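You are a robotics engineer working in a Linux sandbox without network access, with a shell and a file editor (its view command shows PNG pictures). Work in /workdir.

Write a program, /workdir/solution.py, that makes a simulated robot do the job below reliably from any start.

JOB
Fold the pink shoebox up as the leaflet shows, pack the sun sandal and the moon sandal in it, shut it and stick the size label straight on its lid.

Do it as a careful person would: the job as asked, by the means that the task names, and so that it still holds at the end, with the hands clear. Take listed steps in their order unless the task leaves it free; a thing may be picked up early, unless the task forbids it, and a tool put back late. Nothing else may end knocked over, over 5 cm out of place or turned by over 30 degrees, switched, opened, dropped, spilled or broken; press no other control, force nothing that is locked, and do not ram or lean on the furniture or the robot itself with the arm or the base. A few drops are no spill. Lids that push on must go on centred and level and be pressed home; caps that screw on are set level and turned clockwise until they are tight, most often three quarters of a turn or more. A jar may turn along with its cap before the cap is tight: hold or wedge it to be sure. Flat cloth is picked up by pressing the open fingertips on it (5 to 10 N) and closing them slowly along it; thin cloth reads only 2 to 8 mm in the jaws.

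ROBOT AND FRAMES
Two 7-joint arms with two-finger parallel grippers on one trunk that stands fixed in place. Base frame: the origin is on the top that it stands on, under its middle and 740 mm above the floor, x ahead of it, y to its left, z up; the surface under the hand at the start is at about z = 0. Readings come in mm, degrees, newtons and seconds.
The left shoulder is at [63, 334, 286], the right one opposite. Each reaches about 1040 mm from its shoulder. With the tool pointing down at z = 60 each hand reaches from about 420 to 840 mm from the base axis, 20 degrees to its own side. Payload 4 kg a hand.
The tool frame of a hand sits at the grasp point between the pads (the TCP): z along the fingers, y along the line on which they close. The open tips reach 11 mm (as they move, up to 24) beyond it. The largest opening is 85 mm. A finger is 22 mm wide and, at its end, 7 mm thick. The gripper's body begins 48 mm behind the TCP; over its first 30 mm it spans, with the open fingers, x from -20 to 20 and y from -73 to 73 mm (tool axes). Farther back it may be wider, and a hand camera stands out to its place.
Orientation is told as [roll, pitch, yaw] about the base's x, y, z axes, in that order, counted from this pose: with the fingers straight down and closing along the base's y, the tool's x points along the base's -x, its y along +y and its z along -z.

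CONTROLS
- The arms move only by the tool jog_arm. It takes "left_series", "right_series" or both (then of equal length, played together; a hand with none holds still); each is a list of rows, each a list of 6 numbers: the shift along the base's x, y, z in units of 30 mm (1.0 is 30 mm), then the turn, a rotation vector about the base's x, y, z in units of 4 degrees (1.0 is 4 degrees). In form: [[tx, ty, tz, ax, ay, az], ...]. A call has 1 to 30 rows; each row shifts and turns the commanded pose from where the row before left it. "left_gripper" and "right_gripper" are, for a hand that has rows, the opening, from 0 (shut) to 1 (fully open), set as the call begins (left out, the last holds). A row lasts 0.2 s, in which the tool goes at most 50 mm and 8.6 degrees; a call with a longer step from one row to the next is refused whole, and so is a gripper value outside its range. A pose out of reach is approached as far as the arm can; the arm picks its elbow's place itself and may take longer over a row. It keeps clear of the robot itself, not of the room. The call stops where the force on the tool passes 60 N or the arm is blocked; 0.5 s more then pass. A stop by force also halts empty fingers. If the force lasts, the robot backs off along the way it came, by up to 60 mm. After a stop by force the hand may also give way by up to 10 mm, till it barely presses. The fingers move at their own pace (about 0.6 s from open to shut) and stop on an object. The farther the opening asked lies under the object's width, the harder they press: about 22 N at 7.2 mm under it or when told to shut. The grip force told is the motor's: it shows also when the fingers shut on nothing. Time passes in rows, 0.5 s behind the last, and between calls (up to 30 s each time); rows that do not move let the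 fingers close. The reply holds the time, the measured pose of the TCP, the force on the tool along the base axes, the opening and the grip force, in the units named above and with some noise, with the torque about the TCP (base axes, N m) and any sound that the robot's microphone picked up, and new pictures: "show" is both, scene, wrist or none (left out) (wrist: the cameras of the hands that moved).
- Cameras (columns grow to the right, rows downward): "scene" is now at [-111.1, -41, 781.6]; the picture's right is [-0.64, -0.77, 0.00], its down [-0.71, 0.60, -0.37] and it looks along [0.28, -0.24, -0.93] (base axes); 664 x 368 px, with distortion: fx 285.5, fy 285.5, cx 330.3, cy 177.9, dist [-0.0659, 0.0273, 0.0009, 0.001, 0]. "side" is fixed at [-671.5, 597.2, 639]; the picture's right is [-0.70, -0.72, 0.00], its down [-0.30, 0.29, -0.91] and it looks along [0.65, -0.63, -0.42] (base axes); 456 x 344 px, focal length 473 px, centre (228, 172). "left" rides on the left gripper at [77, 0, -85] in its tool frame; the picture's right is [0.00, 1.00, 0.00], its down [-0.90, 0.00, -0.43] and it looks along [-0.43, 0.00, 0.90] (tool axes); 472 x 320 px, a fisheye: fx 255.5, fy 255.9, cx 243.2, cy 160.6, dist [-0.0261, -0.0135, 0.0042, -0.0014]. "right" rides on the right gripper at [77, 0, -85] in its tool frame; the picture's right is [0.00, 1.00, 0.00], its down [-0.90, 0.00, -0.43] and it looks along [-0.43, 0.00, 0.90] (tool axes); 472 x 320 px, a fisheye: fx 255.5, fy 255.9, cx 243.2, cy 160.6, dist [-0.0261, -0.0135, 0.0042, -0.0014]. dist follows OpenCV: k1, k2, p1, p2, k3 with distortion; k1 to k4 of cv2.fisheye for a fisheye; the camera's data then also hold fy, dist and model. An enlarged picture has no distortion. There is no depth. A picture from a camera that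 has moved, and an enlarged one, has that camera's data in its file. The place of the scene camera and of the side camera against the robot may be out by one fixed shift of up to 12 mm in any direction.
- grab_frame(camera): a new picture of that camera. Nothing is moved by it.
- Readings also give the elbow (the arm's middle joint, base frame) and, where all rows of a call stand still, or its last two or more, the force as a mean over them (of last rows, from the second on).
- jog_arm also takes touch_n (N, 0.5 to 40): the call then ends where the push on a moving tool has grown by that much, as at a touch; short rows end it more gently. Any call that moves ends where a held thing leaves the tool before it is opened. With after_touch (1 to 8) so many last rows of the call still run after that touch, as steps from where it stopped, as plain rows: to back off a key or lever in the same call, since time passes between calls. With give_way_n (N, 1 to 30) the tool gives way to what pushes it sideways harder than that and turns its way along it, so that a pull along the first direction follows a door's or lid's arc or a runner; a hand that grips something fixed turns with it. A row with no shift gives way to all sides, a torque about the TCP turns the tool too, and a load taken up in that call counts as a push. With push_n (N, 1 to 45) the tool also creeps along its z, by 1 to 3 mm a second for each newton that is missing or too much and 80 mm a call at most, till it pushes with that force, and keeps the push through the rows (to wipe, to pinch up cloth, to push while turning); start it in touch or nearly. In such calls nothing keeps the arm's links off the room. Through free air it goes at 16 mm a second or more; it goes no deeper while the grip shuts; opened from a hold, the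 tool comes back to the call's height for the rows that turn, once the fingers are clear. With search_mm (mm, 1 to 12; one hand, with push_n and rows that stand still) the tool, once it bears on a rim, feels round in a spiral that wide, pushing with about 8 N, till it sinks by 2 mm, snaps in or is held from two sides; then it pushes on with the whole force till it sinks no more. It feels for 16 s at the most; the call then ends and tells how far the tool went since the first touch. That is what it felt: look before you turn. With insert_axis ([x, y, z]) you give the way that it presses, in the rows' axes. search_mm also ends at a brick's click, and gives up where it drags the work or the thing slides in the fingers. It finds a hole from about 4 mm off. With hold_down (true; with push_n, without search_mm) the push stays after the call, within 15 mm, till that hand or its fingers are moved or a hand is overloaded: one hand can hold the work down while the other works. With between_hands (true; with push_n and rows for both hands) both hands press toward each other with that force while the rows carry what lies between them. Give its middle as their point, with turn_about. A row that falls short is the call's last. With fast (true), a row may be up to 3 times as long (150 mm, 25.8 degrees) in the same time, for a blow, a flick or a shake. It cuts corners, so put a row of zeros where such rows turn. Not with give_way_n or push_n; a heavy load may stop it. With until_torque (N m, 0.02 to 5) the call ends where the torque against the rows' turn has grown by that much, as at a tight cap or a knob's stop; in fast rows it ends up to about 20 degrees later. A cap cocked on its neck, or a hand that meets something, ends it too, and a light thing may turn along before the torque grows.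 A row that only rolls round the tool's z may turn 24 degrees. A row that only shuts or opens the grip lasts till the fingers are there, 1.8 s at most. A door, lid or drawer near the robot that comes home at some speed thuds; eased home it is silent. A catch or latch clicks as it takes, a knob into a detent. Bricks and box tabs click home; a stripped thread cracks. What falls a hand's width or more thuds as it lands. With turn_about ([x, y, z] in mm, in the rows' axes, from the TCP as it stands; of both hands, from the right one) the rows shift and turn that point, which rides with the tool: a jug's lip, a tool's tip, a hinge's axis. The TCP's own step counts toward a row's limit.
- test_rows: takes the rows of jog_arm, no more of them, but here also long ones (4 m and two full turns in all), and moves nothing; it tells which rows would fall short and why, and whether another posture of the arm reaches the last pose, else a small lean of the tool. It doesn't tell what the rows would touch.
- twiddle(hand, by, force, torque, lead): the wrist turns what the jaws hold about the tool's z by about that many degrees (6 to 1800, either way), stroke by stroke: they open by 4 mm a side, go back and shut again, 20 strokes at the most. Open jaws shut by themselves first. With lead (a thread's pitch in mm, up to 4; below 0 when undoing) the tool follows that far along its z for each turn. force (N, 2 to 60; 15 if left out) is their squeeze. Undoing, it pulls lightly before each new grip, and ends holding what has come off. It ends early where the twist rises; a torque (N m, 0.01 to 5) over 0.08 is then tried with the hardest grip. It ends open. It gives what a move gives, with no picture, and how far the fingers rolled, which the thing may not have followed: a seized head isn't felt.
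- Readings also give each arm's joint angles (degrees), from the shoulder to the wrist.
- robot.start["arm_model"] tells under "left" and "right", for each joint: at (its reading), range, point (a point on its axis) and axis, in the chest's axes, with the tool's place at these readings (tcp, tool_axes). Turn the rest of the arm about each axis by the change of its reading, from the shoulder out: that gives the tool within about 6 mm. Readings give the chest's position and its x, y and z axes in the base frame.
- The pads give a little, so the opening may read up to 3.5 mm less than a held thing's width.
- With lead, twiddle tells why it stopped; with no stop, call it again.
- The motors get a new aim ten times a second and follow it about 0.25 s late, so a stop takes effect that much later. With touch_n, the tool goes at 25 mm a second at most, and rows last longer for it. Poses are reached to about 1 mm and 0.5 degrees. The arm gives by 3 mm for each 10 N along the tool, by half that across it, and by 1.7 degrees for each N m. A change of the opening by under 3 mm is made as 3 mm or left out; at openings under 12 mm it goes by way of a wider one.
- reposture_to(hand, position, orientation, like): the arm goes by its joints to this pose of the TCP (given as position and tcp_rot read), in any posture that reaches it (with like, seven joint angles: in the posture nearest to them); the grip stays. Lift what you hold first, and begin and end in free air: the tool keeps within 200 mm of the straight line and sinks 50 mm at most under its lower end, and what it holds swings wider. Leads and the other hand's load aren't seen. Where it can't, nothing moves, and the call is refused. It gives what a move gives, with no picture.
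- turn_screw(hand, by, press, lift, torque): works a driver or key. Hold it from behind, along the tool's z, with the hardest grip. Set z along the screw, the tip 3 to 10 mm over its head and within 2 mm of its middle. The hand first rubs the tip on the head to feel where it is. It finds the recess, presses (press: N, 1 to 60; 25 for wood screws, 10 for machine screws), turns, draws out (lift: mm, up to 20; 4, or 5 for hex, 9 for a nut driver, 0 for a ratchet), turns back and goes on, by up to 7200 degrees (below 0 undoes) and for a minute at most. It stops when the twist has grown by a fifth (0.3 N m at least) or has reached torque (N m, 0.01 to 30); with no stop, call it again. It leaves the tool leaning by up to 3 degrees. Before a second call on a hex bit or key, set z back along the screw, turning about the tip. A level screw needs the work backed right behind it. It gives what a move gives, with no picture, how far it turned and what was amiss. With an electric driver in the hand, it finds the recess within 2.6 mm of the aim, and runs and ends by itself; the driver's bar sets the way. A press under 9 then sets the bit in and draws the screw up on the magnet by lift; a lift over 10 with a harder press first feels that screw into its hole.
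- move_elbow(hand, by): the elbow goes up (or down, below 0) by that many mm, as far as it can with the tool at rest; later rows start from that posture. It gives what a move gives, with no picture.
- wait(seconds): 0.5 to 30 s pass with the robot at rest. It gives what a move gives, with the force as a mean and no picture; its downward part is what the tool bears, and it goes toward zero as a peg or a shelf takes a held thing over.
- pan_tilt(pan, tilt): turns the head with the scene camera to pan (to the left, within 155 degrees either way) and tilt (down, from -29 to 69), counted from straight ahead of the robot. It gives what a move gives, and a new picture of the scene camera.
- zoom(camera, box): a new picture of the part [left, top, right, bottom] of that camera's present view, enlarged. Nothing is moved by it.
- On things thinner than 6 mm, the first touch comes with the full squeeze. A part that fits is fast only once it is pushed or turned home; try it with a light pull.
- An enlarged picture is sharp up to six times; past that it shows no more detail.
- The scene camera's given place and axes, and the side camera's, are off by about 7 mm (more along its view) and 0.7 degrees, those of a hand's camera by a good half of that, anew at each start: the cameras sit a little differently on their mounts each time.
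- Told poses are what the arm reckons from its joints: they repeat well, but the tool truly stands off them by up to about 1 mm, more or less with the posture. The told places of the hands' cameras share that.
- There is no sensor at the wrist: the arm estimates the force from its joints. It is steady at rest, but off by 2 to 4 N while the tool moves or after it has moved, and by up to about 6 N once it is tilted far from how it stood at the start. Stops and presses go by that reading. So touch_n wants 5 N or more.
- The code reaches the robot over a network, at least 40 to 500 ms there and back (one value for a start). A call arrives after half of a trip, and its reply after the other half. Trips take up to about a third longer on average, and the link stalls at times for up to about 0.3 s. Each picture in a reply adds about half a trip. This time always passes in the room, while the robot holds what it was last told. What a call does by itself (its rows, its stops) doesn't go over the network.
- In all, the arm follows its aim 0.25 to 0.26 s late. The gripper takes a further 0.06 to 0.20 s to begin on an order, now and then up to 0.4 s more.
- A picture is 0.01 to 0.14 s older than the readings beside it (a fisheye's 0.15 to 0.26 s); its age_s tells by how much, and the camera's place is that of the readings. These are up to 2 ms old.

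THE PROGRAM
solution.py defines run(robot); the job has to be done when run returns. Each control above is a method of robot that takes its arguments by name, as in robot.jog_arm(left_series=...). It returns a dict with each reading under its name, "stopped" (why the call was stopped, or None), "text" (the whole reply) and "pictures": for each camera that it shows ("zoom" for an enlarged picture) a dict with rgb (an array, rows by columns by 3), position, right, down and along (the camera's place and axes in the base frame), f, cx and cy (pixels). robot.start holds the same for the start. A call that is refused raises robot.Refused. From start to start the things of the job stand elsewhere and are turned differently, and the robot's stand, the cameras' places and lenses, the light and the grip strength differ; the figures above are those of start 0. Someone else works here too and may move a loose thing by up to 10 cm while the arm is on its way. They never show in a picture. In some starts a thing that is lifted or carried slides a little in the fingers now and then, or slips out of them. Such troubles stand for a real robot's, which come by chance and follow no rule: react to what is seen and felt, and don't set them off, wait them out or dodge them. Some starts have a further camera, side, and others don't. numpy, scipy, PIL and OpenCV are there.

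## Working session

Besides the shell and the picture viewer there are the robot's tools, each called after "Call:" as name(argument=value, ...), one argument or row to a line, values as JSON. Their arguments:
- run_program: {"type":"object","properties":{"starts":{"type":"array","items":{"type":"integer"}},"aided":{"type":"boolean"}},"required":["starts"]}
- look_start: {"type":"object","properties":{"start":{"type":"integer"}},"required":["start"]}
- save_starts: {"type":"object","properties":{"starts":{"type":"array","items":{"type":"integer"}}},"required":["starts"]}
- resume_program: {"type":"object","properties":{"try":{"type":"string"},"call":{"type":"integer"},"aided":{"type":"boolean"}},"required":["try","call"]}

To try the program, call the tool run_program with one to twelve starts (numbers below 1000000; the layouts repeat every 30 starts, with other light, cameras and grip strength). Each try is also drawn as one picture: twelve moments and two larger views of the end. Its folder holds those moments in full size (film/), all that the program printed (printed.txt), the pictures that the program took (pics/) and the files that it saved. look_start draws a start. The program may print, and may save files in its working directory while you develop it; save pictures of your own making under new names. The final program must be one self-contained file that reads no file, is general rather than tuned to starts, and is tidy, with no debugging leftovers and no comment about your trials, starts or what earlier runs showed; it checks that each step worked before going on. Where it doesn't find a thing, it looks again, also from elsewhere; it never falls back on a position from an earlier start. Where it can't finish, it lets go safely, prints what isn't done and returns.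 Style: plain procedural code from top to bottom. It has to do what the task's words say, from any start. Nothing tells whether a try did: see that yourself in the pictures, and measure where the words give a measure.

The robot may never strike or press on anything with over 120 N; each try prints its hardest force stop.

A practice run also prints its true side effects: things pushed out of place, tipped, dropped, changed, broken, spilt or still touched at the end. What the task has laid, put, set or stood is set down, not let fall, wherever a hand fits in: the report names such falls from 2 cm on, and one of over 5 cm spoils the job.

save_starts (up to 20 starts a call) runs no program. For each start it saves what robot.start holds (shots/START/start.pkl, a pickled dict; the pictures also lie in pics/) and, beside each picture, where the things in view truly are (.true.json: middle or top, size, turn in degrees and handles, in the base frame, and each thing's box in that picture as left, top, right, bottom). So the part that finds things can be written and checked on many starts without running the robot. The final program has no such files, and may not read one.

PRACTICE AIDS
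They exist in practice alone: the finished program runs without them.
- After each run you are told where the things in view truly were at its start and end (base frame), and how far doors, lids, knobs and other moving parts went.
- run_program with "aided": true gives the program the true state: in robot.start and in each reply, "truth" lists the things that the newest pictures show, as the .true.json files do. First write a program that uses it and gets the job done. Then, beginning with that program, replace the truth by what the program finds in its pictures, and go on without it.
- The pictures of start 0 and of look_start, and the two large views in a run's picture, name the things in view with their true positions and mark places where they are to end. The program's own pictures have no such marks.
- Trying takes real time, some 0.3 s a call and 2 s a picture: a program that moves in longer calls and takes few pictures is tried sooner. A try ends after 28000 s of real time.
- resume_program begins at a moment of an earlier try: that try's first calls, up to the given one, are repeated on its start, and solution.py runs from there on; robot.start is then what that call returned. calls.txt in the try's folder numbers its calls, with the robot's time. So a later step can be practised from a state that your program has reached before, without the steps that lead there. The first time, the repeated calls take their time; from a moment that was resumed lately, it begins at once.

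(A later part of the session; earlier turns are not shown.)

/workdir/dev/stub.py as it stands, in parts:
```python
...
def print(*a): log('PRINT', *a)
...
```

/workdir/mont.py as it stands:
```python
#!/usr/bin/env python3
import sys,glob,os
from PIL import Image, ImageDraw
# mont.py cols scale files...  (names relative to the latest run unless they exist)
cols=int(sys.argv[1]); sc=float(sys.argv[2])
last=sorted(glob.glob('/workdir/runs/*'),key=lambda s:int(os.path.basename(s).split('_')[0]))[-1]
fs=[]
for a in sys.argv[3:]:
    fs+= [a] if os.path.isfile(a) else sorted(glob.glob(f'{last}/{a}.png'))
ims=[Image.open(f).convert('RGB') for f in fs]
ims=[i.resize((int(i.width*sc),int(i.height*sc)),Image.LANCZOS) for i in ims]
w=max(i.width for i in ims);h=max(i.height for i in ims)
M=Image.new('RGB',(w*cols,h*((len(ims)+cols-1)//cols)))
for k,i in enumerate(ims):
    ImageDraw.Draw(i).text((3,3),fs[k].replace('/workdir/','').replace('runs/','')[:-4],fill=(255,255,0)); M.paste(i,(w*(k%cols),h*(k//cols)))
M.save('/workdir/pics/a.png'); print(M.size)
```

```bash
cd /workdir; cat src/f_label.py
```

```text
# ---------------------------------------------------------------- the label

LABEL_HALF, LABEL_BEND, LID_TOP = 46.0, 15.3, 68.6
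LABEL_SPOT = level_pose(18, 1, 0, LID_TOP)
LABEL_BALLS = np.array([(x, y, 0, 16) for x in (-34, 0, 34) for y in (-34, 0, 34)], float)


def bent_up(grip, angle):
    return compose(swung(-LABEL_BEND * Y, X, -angle), grip)


def peel_ways(side, spin, slant):
    """Ways to pinch a free corner of the label, curl it off its backing and lift it, in the label's frame."""
    along = cos(slant) * Y - side * sin(slant) * X
    grip = tip_at(vec(side * (32 - 4 * sin(2 * slant)), -33 - 4 * abs(sin(2 * slant)), 0), tool_axes(along, spin * Z))
    ways = []
    for angle in (30, 20, 42, 54):
        pose = bent_up(grip, angle)
        under = shifted(pose, -Z * (3 + max(0, (31 * sin(angle) - 16) / cos(angle))))
        curled = compose(swung(side * LABEL_BEND * X, Y, -15 * side), pose)
        legs = [leg([backed(shifted(under, -30 * Y), 50), shifted(under, -30 * Y), under], 10, opening=32),
                leg([pose], 4), leg([pose], opening=0), leg([curled, shifted(curled, 12 * Z)], 3),
                leg([shifted(pose, (40 + 70 * sin(angle)) * Z)], 10)]
        ways.append(stroke([legs], abs(angle - 35) / 4 + abs(slant) / 4, grip=grip, side=side, slant=slant, tag=(side, spin, slant, angle)))
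    return ways


def lay_ways(peel):
    """The edge that is far from the fingers is set on the lid first, then the label is let down about it.
    Until then it sags, most of all about the bend behind the pinched corner.
    The lower finger gets off the glue by standing that corner up and sliding down along it."""
    sideways = peel['slant'] > 50
    quarter = level_pose(0, 0, 90 * peel['side'] * sideways)
    spot, grip = compose(LABEL_SPOT, quarter), compose(inverse(quarter), peel['grip'])
    ways, side = [], -peel['side'] if sideways else peel['side']
    for angle, droop in ((35, 15), (50, 11), (62, 7)):
        def at(slope, roll=0.0):
            held = compose(swung(side * LABEL_BEND * X, Y, side * roll), bent_up(grip, angle - slope))
            return compose(spot, compose(swung(LABEL_HALF * Y, X, -slope), held))

        sag, roll = (droop / 2, droop) if sideways else (droop, droop / 2)
        poses = [at(angle + sag, roll)] + [at(a) for a in np.linspace(angle, 0, 6)]
        steep = [compose(spot, bent_up(grip, a)) for a in np.linspace(angle, 66, 4)]
        down, away = spot[1] @ (0, cos(66), -sin(66)), shifted(steep[-1], spot[1] @ (0, -32, 24))
        acts = [[leg([shifted(poses[0], 45 * Z), shifted(poses[0], 8 * Z)], 8), leg(poses, 4)],
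                [leg(steep, 4), leg(steep[-1:], opening=8), leg([shifted(steep[-1], 8 * down)], 1.5, rest=0.5),
                 leg([shifted(steep[-1], 4 * down)], 5, opening=26), leg([away], 4), leg([backed(away, 50)], 10)]]
        sheet = shifted(compose(spot, swung(LABEL_HALF * Y, X, -angle - sag)), 45 * Z)
        ways.append(stroke(acts, peel['cost'] + (angle - 35) / 3, hands=(peel['hand'],), peel=peel,
                           sheet=compose(sheet, inverse(quarter)), tag=(peel['tag'], angle)))
    return ways


def peels_past(card):
    """The best options for peeling the label off, each with another hand or pinch."""
    peels = [peel for hand, *pinch in itertools.product(HANDS, (1, -1), (1, -1), (0, 20, -20, 45, 60, 75))
             for peel in without(['size label'], options, hand, peel_ways(*pinch), WORLD['things']['size label'], card)[:1]]
    return sorted(peels, key=lambda peel: peel['cost'])[:14]


def label_job():
    peels = [WORLD['peel']] if WORLD['peel'] else peels_past(box_solids())
    ways = [w for peel in peels or peels_past([]) for w in lay_ways(peel)]
    return {**job_of(ways, None, {'labelled': 1}, PANELS),
            'do': lay_label if WORLD['peel'] else peel_label, 'barred': not peels}


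def peel_label(task, found):
    """Measure the label from above, see from the hand that it is still there, and peel it off."""
    planned = WORLD['things']['size label']
    for _ in range(2):
        seek('size label')
        start = WORLD['things']['size label']
        if strayed(planned, start, LABEL) > 15:
            return
        peels = [{**lay['peel'], 'hands': lay['hands']} for _, lay, _ in found[:6]]
        peel, _ = get_ready([pairing for w in peels for pairing in without(['size label'], pairings, [w], None, start)[:2]])
        hand = peel['hand']
        seen = find('size label', [hand_picture(hand)], patch(start[0] * (1, 1, 0), 170, 2))
        if seen and np.linalg.norm(seen[0] - start[0]) < 14:
            break
    if not run_legs(hand, peel['acts'][0], start):
        draw_back(hand)
    WORLD['load'][hand] = np.c_[place(inverse(peel['grip']), LABEL_BALLS[:, :3]), LABEL_BALLS[:, 3]]
    WORLD['peel'] = peel


def label_holder(lay):
    """Bring the free hand over the laid label, if it can get there while the other keeps still. Returns its way."""
    hand, side, still = OTHER[lay['hand']], lay['peel']['side'], reading(lay['hand'], 'joint angles')
    holds = hold_ways([place(LABEL_SPOT, (-side * x, y, 0)) for x, y in ((25, 25), (0, 30), (30, 0))])
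    release = options(lay['hand'], [stroke(lay['acts'][1:])], WORLD['box'], [], True)
    for hold in [w for busy in release for w in options(hand, holds, WORLD['box'], [])
                 if gap_between(w['balls'], busy['balls']).min() > 18][:12:3]:
        now = reading(hand, 'joint angles')
        stops = route(hand, now, hold['joints'], still, 0)
        if stops is not None and all(reposture(hand, a, b) for a, b in zip([now] + stops, stops)):
            return hold
    return {'hand': hand}


def lay_label(task, found):
    """Hold the label over the lid, see with the other hand how it sits in the fingers, and lay it on."""
    watches = look_ways(place(LABEL_SPOT, (0, 20, 80)), 230)
    for watch in watches:
        watch['cost'] += 40 * watch['poses'][0][1][1] @ GAZE
    lay = line_up(lay_ways(WORLD['peel']), watches)
    hand, sheet = lay['hand'], compose(WORLD['box'], lay['sheet'])
    seen = find_sheet(hand_picture(OTHER[hand]), sheet) or find_sheet(close_up(place(sheet, at_height(2 * LABEL, 0))), sheet)
    feeder = WORLD['things']['size label']
    left_behind = not seen and find_label(look_over(feeder[0], 230) or [close_up(place(feeder, at_height(3 * LABEL, 0)))],
                                          patch(feeder[0] * (1, 1, 0), 170, 2))
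    if not left_behind:
        slip = compose(inverse(seen), sheet) if seen and strayed(seen, sheet, LABEL) > 20 else ORIGIN
        ways = lay_ways({**WORLD['peel'], 'grip': compose(slip, WORLD['peel']['grip'])})
        lay = get_ready(pairings(ways, None, WORLD['box'], []))[0]
    WORLD['load'][hand], WORLD['peel'] = NOTHING, None
    if left_behind:
        set_opening(hand, 32)
        note_thing('size label', left_behind)
        return
    run_legs(hand, lay['acts'][0], WORLD['box'])
    play({**lay, 'acts': lay['acts'][1:]}, label_holder(lay))
    WORLD['folds']['labelled'] = 1
    look_at_box({'lid': 90, 'tuck': 90}, 10)


def label_on_lid():
    """Whether the label is seen on the lid; its place there is noted."""
    spot = compose(WORLD['box'], LABEL_SPOT)
    pictures = look_over(spot[0], 230) + [close_up(place(spot, at_height(2 * LABEL, 0)))]
    label = next(filter(None, (find_sheet(picture, spot) for picture in pictures)), None)
    if label:
        WORLD['label spot'] = compose(inverse(WORLD['box']), label)
    return bool(label)


def rub_job():
    """Dab the label down all over, from the edge that was laid first to the corner that was held."""
    ways = []
    for spin, tilt in itertools.product(range(0, 360, 45), (0, 15, -15, 30, -30)):
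        dabs = [standing_on(place(WORLD['label spot'], (x, y, 0)), turn(Z, spin) @ turn(Y, tilt) @ DOWN)
                for y in (30, 0, -28) for x in (-30, 0, 30)]
        legs = [leg([backed(dabs[0], 80), shifted(dabs[0], 12 * Z)], opening=0)]
        legs += [leg([shifted(dab, vec(0, 8, 14)), dab], 12, then=partial(press_once, force=8)) for dab in dabs]
        ways.append(stroke([legs + [leg([backed(dabs[-1], 80)])]], abs(tilt) / 2, tag=(spin, tilt)))
    return {**job_of(ways, None, {'rubbed': 1}, LID), 'do': rub}


def rub(task, found):
    seen = label_on_lid()
    perform(task, found)
    if not (seen or label_on_lid()):
        WORLD['folds'].update(labelled=0, rubbed=0)
        raise RuntimeError('the label is not on the lid')
```

```bash
cd /workdir; P=runs/088_start180/pics; ./mont.py 3 0.8 $P/569_zoom.png $P/573_zoom.png $P/581_zoom.png $P/567_left.png $P/571_left.png $P/572_right.png; cp pics/a.png pics/b.png; P=runs/088_start181/pics; ls $P | grep png | tail -32 | tr '\n' ' '; tail -75 runs/088_start181/calls.txt | cut -c1-120 | awk '{printf "%s | ", $0}'
```

```text
(1593, 592)
515_left.png 516_right.png 517_zoom.png 520_left.png 521_right.png 522_zoom.png 536_left.png 537_right.png 538_zoom.png 541_left.png 542_right.png 543_zoom.png 549_left.png 550_right.png 551_zoom.png 553_right.png 556_right.png 564_left.png 565_right.png 566_zoom.png 567_left.png 583_left.png 584_right.png 585_zoom.png 589_right.png 590_zoom.png 593_left.png 594_right.png 595_zoom.png 625_left.png 626_right.png 627_zoom.png 504 1012.1 s grab_frame | 505 1016.2 s reposture_to | 506 1016.2 s grab_frame | 507 1019.8 s jog_arm | 508 1020.9 s jog_arm | 509 1022.1 s jog_arm | 510 1024.4 s jog_arm | 511 1026.6 s jog_arm | 512 1030.2 s reposture_to | 513 1031.9 s reposture_to | 514 1032.0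 s grab_frame | 515 1032.1 s grab_frame | 516 1032.3 s zoom | 517 1032.5 s grab_frame | 518 1036.1 s reposture_to | 519 1037.9 s jog_arm | 520 1041.9 s jog_arm | 521 1046.5 s reposture_to | 522 1048.6 s jog_arm | 523 1050.8 s jog_arm | 524 1052.8 s jog_arm | 525 1054.0 s jog_arm | 526 1055.8 s jog_arm | 527 1056.9 s wait | 528 1058.2 s jog_arm | 529 1061.0 s jog_arm | 530 1062.7 s jog_arm | 531 1064.1 s jog_arm | 532 1065.7 s jog_arm | 533 1065.8 s grab_frame | 534 1065.9 s grab_frame | 535 1066.0 s zoom | 536 1069.7 s reposture_to | 537 1072.5 s reposture_to | 538 1072.5 s grab_frame | 539 1072.7 s zoom | 540 1073.7 s reposture_to | 541 1076.9 s reposture_to | 542 1077.0 s grab_frame | 543 1077.1 s grab_frame | 544 1077.2 s zoom | 545 1078.8 s jog_arm | 546 1079.9 s jog_arm | 547 1082.2 s jog_arm | 548 1083.2 s jog_arm | 549 1084.8 s jog_arm | 550 1087.0 s jog_arm | 551 1087.9 s jog_arm | 552 1089.5 s jog_arm | 553 1091.7 s jog_arm | 554 1092.6 s jog_arm | 555 1094.8 s jog_arm | 556 1097.0 s jog_arm | 557 1098.0 s jog_arm | 558 1099.5 s jog_arm | 559 1101.7 s jog_arm | 560 1102.7 s jog_arm | 561 1104.2 s jog_arm | 562 1106.4 s jog_arm | 563 1107.4 s jog_arm | 564 1109.7 s jog_arm | 565 1111.9 s jog_arm | 566 1112.9 s jog_arm | 567 1114.5 s jog_arm | 568 1116.6 s jog_arm | 569 1117.6 s jog_arm | 570 1119.2 s jog_arm | 571 1121.3 s jog_arm | 572 1122.3 s jog_arm | 573 1123.6 s jog_arm | 574 1123.7 s grab_frame | 575 1123.8 s grab_frame | 576 1124.0 s zoom | 577 1125.0 s reposture_to | 578 1127.9 s reposture_to | 
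```

View /workdir/pics/b.png

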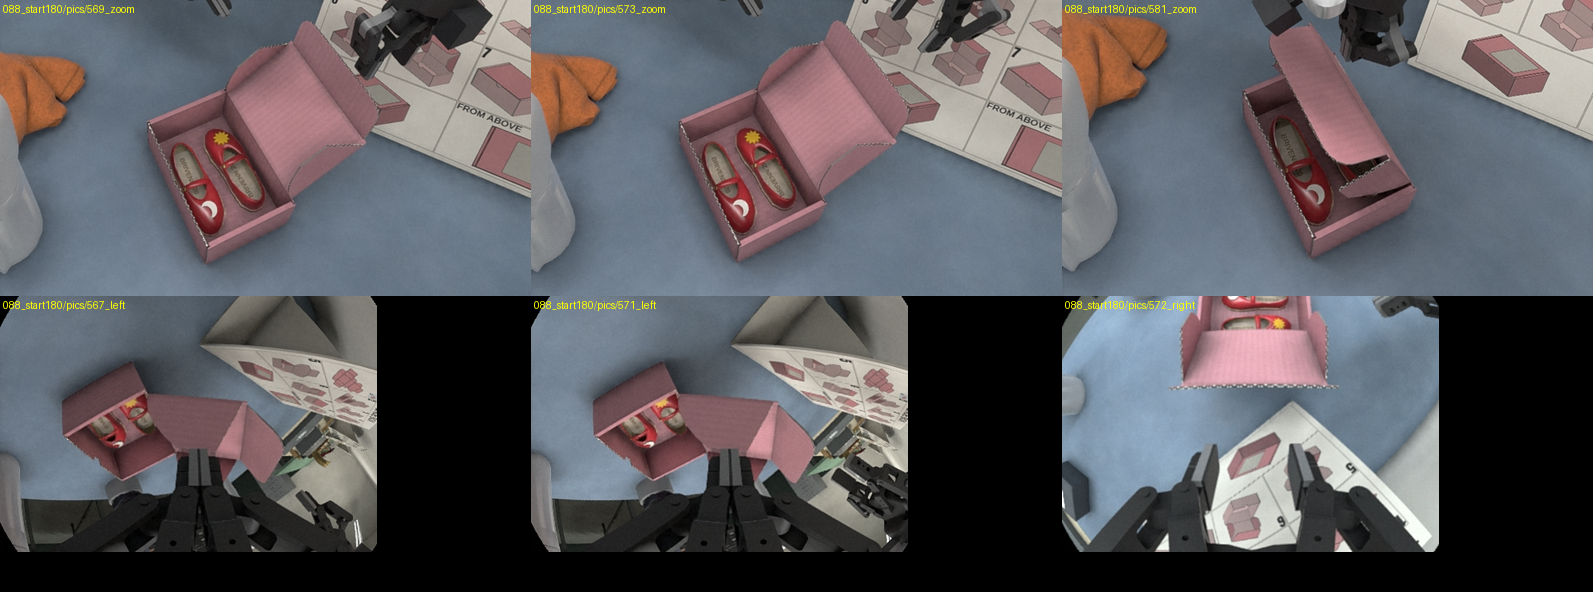

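```bash
cd /workdir; P=runs/088_start181/pics; ls $P | grep png | tail -48 | head -16 | tr '\n' ' '; ./mont.py 3 0.8 $P/517_zoom.png $P/538_zoom.png $P/551_zoom.png $P/585_zoom.png $P/627_zoom.png $P/625_left.png $P/626_right.png $P/549_left.png $P/550_right.png
```

```text
476_zoom.png 479_left.png 480_right.png 481_zoom.png 488_left.png 489_right.png 490_zoom.png 493_left.png 494_right.png 495_zoom.png 501_left.png 502_right.png 503_zoom.png 506_left.png 507_right.png 508_zoom.png (1593, 888)
```

View /workdir/pics/a.png

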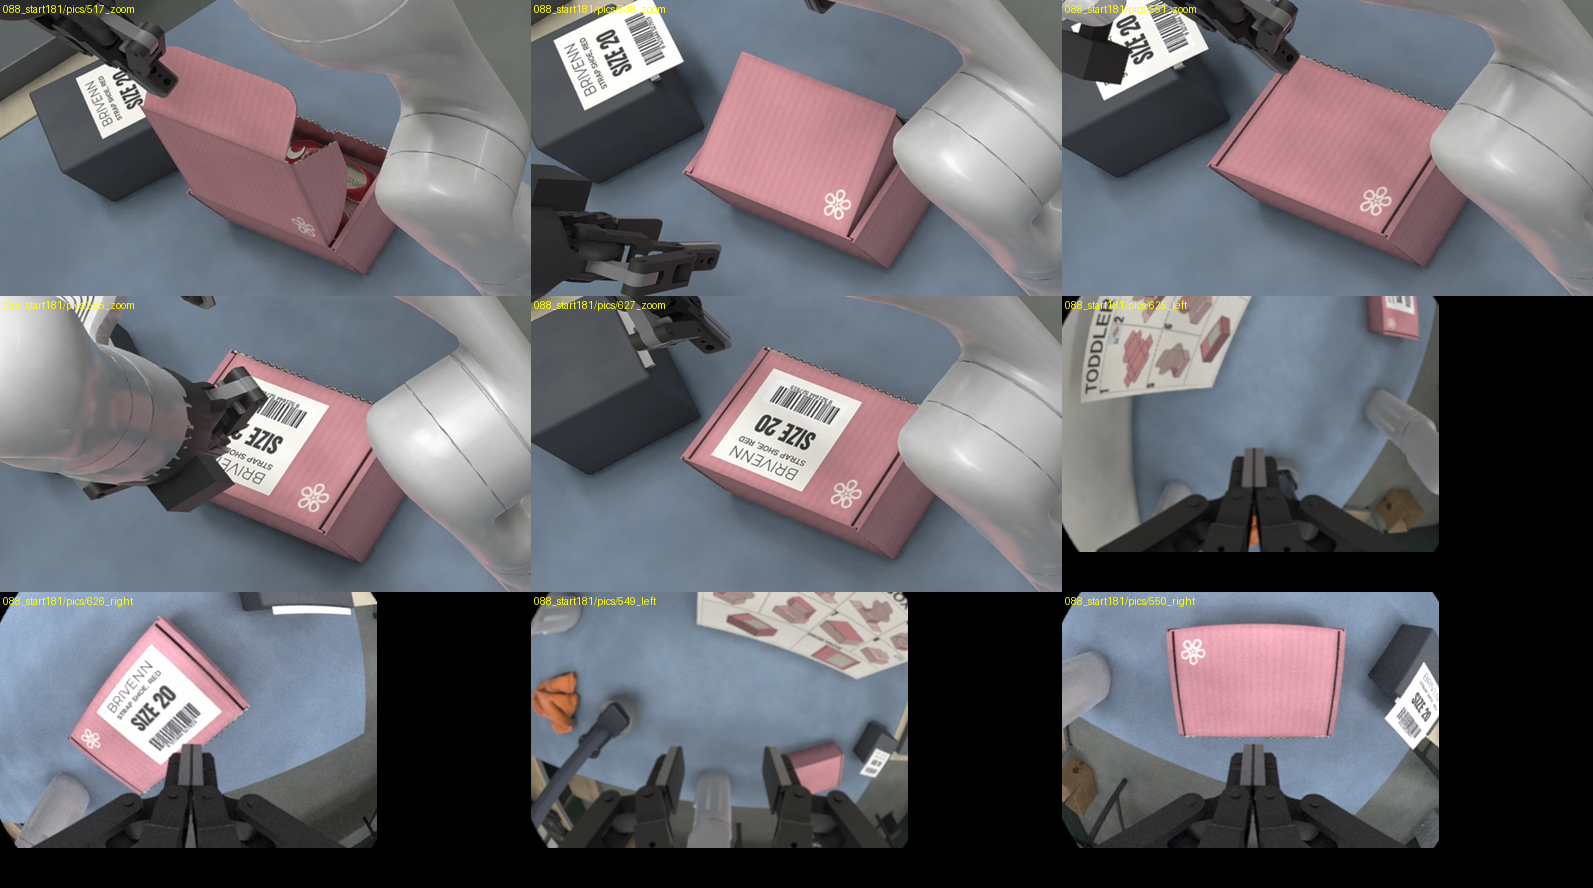

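```bash
cd /workdir; python3 - <<'E'
from PIL import Image
P='runs/088_start181/pics/'
ims=[Image.open(P+f'{n}_zoom.png').crop((240,30,500,170)).resize((780,420),Image.LANCZOS) for n in (551,566,585,590,595,627)]
o=Image.new('RGB',(1560,1260))
for k,i in enumerate(ims): o.paste(i,(780*(k%2),420*(k//2)))
o.save('pics/c.png')
E
```

```text
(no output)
```

View /workdir/pics/c.png

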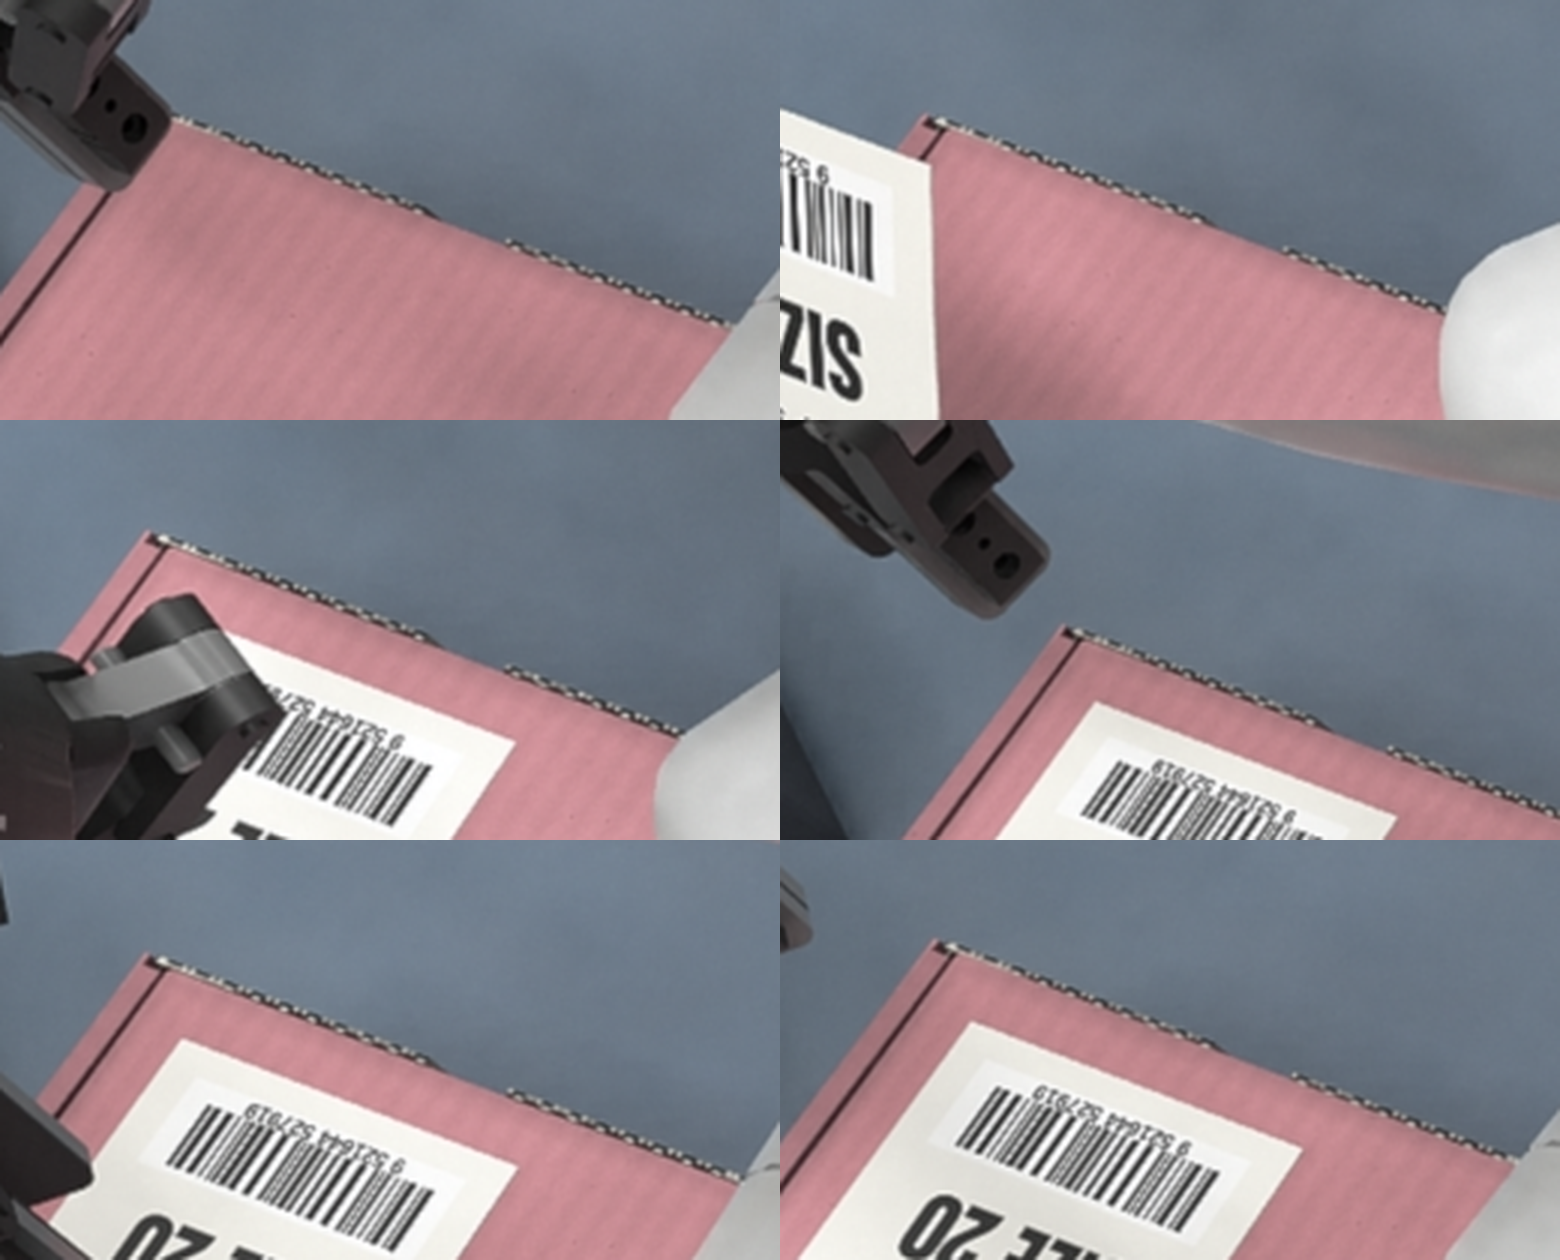

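```bash
cd /workdir; ls runs/088_start181/film; ls runs/088_start181/pics | tail -8; cat runs/088_start181/pics/627_zoom.json; echo; cat runs/088_start181/pics/626_right.json; echo; python3 - <<'E'
from PIL import Image
f=Image.open('runs/088_start181/film.png')
a=f.crop((700,640,900,830)).resize((800,760),Image.LANCZOS)
import glob
g=Image.open(sorted(glob.glob('runs/088_start181/film/*'))[-1]); print(g.size)
b=g.crop((110,100,210,195)).resize((800,760),Image.LANCZOS)
o=Image.new('RGB',(1600,760)); o.paste(a,(0,0)); o.paste(b,(800,0)); o.save('pics/c.png')
E
cat dev/off.py
```

```text
00_0s.png
01_15s.png
02_63s.png
03_97s.png
04_168s.png
05_253s.png
06_407s.png
07_565s.png
08_698s.png
09_819s.png
10_1016s.png
11_1128s.png
595_zoom.json
595_zoom.png
625_left.json
625_left.png
626_right.json
626_right.png
627_zoom.json
627_zoom.png
{"position": [-160.1, -63.2, 781.1], "right": [-1.0, 0.0016, 0.0], "down": [0.0015, 0.9321, -0.3622], "along": [-0.0006, -0.3622, -0.9321], "f": 1167.0, "cx": 1016.1, "cy": 306.3, "age_s": 0.024}
{"position": [425.7, -455.9, 259.1], "right": [0.3853, -0.9228, 0.0045], "down": [-0.8333, -0.346, 0.4313], "along": [-0.3964, -0.17, -0.9023], "f": 255.5, "cx": 243.2, "cy": 160.6, "fy": 255.9, "dist": [-0.0261, -0.0135, 0.0042, -0.0014], "model": "fisheye", "age_s": 0.184}
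(640, 400)
# offline helpers: exec(open('dev/off.py').read())
import pickle,sys,time,glob,json
from PIL import Image
for f_ in ('a_geo','b_arm','c_see'): exec(compile(open(f'/workdir/src/{f_}.py').read(),f_,'exec'))
np.set_printoptions(precision=1,suppress=True,linewidth=200)
def fresh():
    WORLD.clear(); WORLD.update(load={h: np.zeros((0, 4)) for h in HANDS}, solids={}, random=np.random.default_rng(0), folds={n: 0. for n in PANELS}, mounts={c:np.zeros(6) for c in ('scene',)+HANDS}, tints={}, clicks=0, poster=[], things={}, leeway=5, fallen=set(), lanes=ORIGIN)
def cam_of(s): return s['kind'].split()[-1] if s['kind'].split()[-1] in HANDS else 'scene'
def dev(s):
    WORLD['reading']=s['reading']; return developed(s,cam_of(s))
def data(n): return pickle.load(open(f'/workdir/data/{n}.pkl','rb'))
def tpose(t,z=0): return level_pose(*t['centre'][:2],t['yaw'],z)
def sheet(tiles,cols,name='a',scale=1):
    h=max(t.shape[0] for t in tiles); w=max(t.shape[1] for t in tiles); M=np.zeros((h*((len(tiles)+cols-1)//cols),w*cols,3),np.uint8)
    for i,t in enumerate(tiles): M[h*(i//cols):h*(i//cols)+t.shape[0],w*(i%cols):w*(i%cols)+t.shape[1]]=t
    if scale!=1: M=cv2.resize(M,None,fx=scale,fy=scale,interpolation=cv2.INTER_AREA)
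    Image.fromarray(M).save(f'/workdir/pics/{name}.png'); print(M.shape)
for f_ in ('c_fit','c_look','d_place','d_fold','e_shift','e_pack','f_label','g_main'): exec(compile(open(f'/workdir/src/{f_}.py').read(),f_,'exec'))
def room_of(n):
    fresh(); S=data(n); T=S[-1]['truth']; P=[dev(s) for s in S if not s['kind'].startswith('zoom')]
    map_room(P); WORLD['box']=tpose(T['pink shoebox'])
    b=covered([p[3] for p in PANELS.values()],WORLD['box'])
    for k in SANDALS: b|=covered([SANDAL],compose(tpose(T[k]),level_pose(0,0,90)))
    b=grown(b,25)
    for p in P: b|=chart([p],('table',))[0]>.9
    mark_bare(b); WORLD['label']=tpose(T['size label'],FEEDER_TOP); WORLD['reading']=S[0]['reading']
    return T
JOBS=[(tuck_lift_job,),(back_wall_job,),(front_wall_job,),(ear_job,'front',1),(ear_job,'back',1),(ear_job,'front',-1),(ear_job,'back',-1),(side_crease_job,1),(side_roll_job,1),(side_crease_job,-1),(side_roll_job,-1),(wing_job,1),(wing_job,-1),(raise_lid_job,),(tuck_in_job,),(press_lid_job,)]

def look(run,i):
    L=pickle.load(open(f'/workdir/runs/{run}/look{i:03d}.pkl','rb'))
    m=WORLD.get('mounts') if WORLD.get('run')==run else None
    fresh(); WORLD.update({k:v for k,v in L['W'].items() if v is not None}); WORLD['run']=run
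    if m: WORLD['mounts']=m
    P=[]
    for s in L['pictures']: WORLD['load']=s['load']; P.append(dev(s))
    return L,P
def overlay(p,box,folds,col=(0,255,0),im=None):
    im=p['rgb'].copy() if im is None else im
    for n,pose in panel_poses(folds,box).items():
        pts=place(pose,at_height(along_edges(PANELS[n][3],6),CARD/2)); ok=(pts-p['pose'][0])@p['pose'][1][:,2]>10
        for q in project(p,pts[ok]): cv2.circle(im,tuple(np.clip(q,-9,2000).round().astype(int).tolist()),0,col,-1)
    return im
def draw_map(extra=()):
    im=np.zeros(GRID.shape[:2]+(3,),np.uint8); im[distance_to(WORLD['table'],GRID)<0]=(70,100,150); im[WORLD['elbow room']==0]=(160,100,40)
    for k,s in WORLD['solids'].items(): im[distance_to(s,GRID+20*Z)<0]=(200,0,0) if k in SANDALS else (120,120,120)
    im[covered([place(p,at_height(PANELS[n][3],0))[:,:2] for n,p in panel_poses(WORLD['folds'],WORLD['box']).items()])]=(255,170,190)
    im[beside_posts(GRID+30*Z)<0]=255
    return im[::-1,::-1].transpose(1,0,2)[50:-70,50:-50].copy()
def restore(name):
    c=pickle.load(open(f'/workdir/runs/{name}.pkl','rb')); WORLD.clear()
    WORLD.update({'leeway':5,'fallen':set(),'lanes':ORIGIN,**c['W']}, plan={(globals()[t[0]], *t[1:]): v for t, v in c['W']['plan'].items()}); return c['T']
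```

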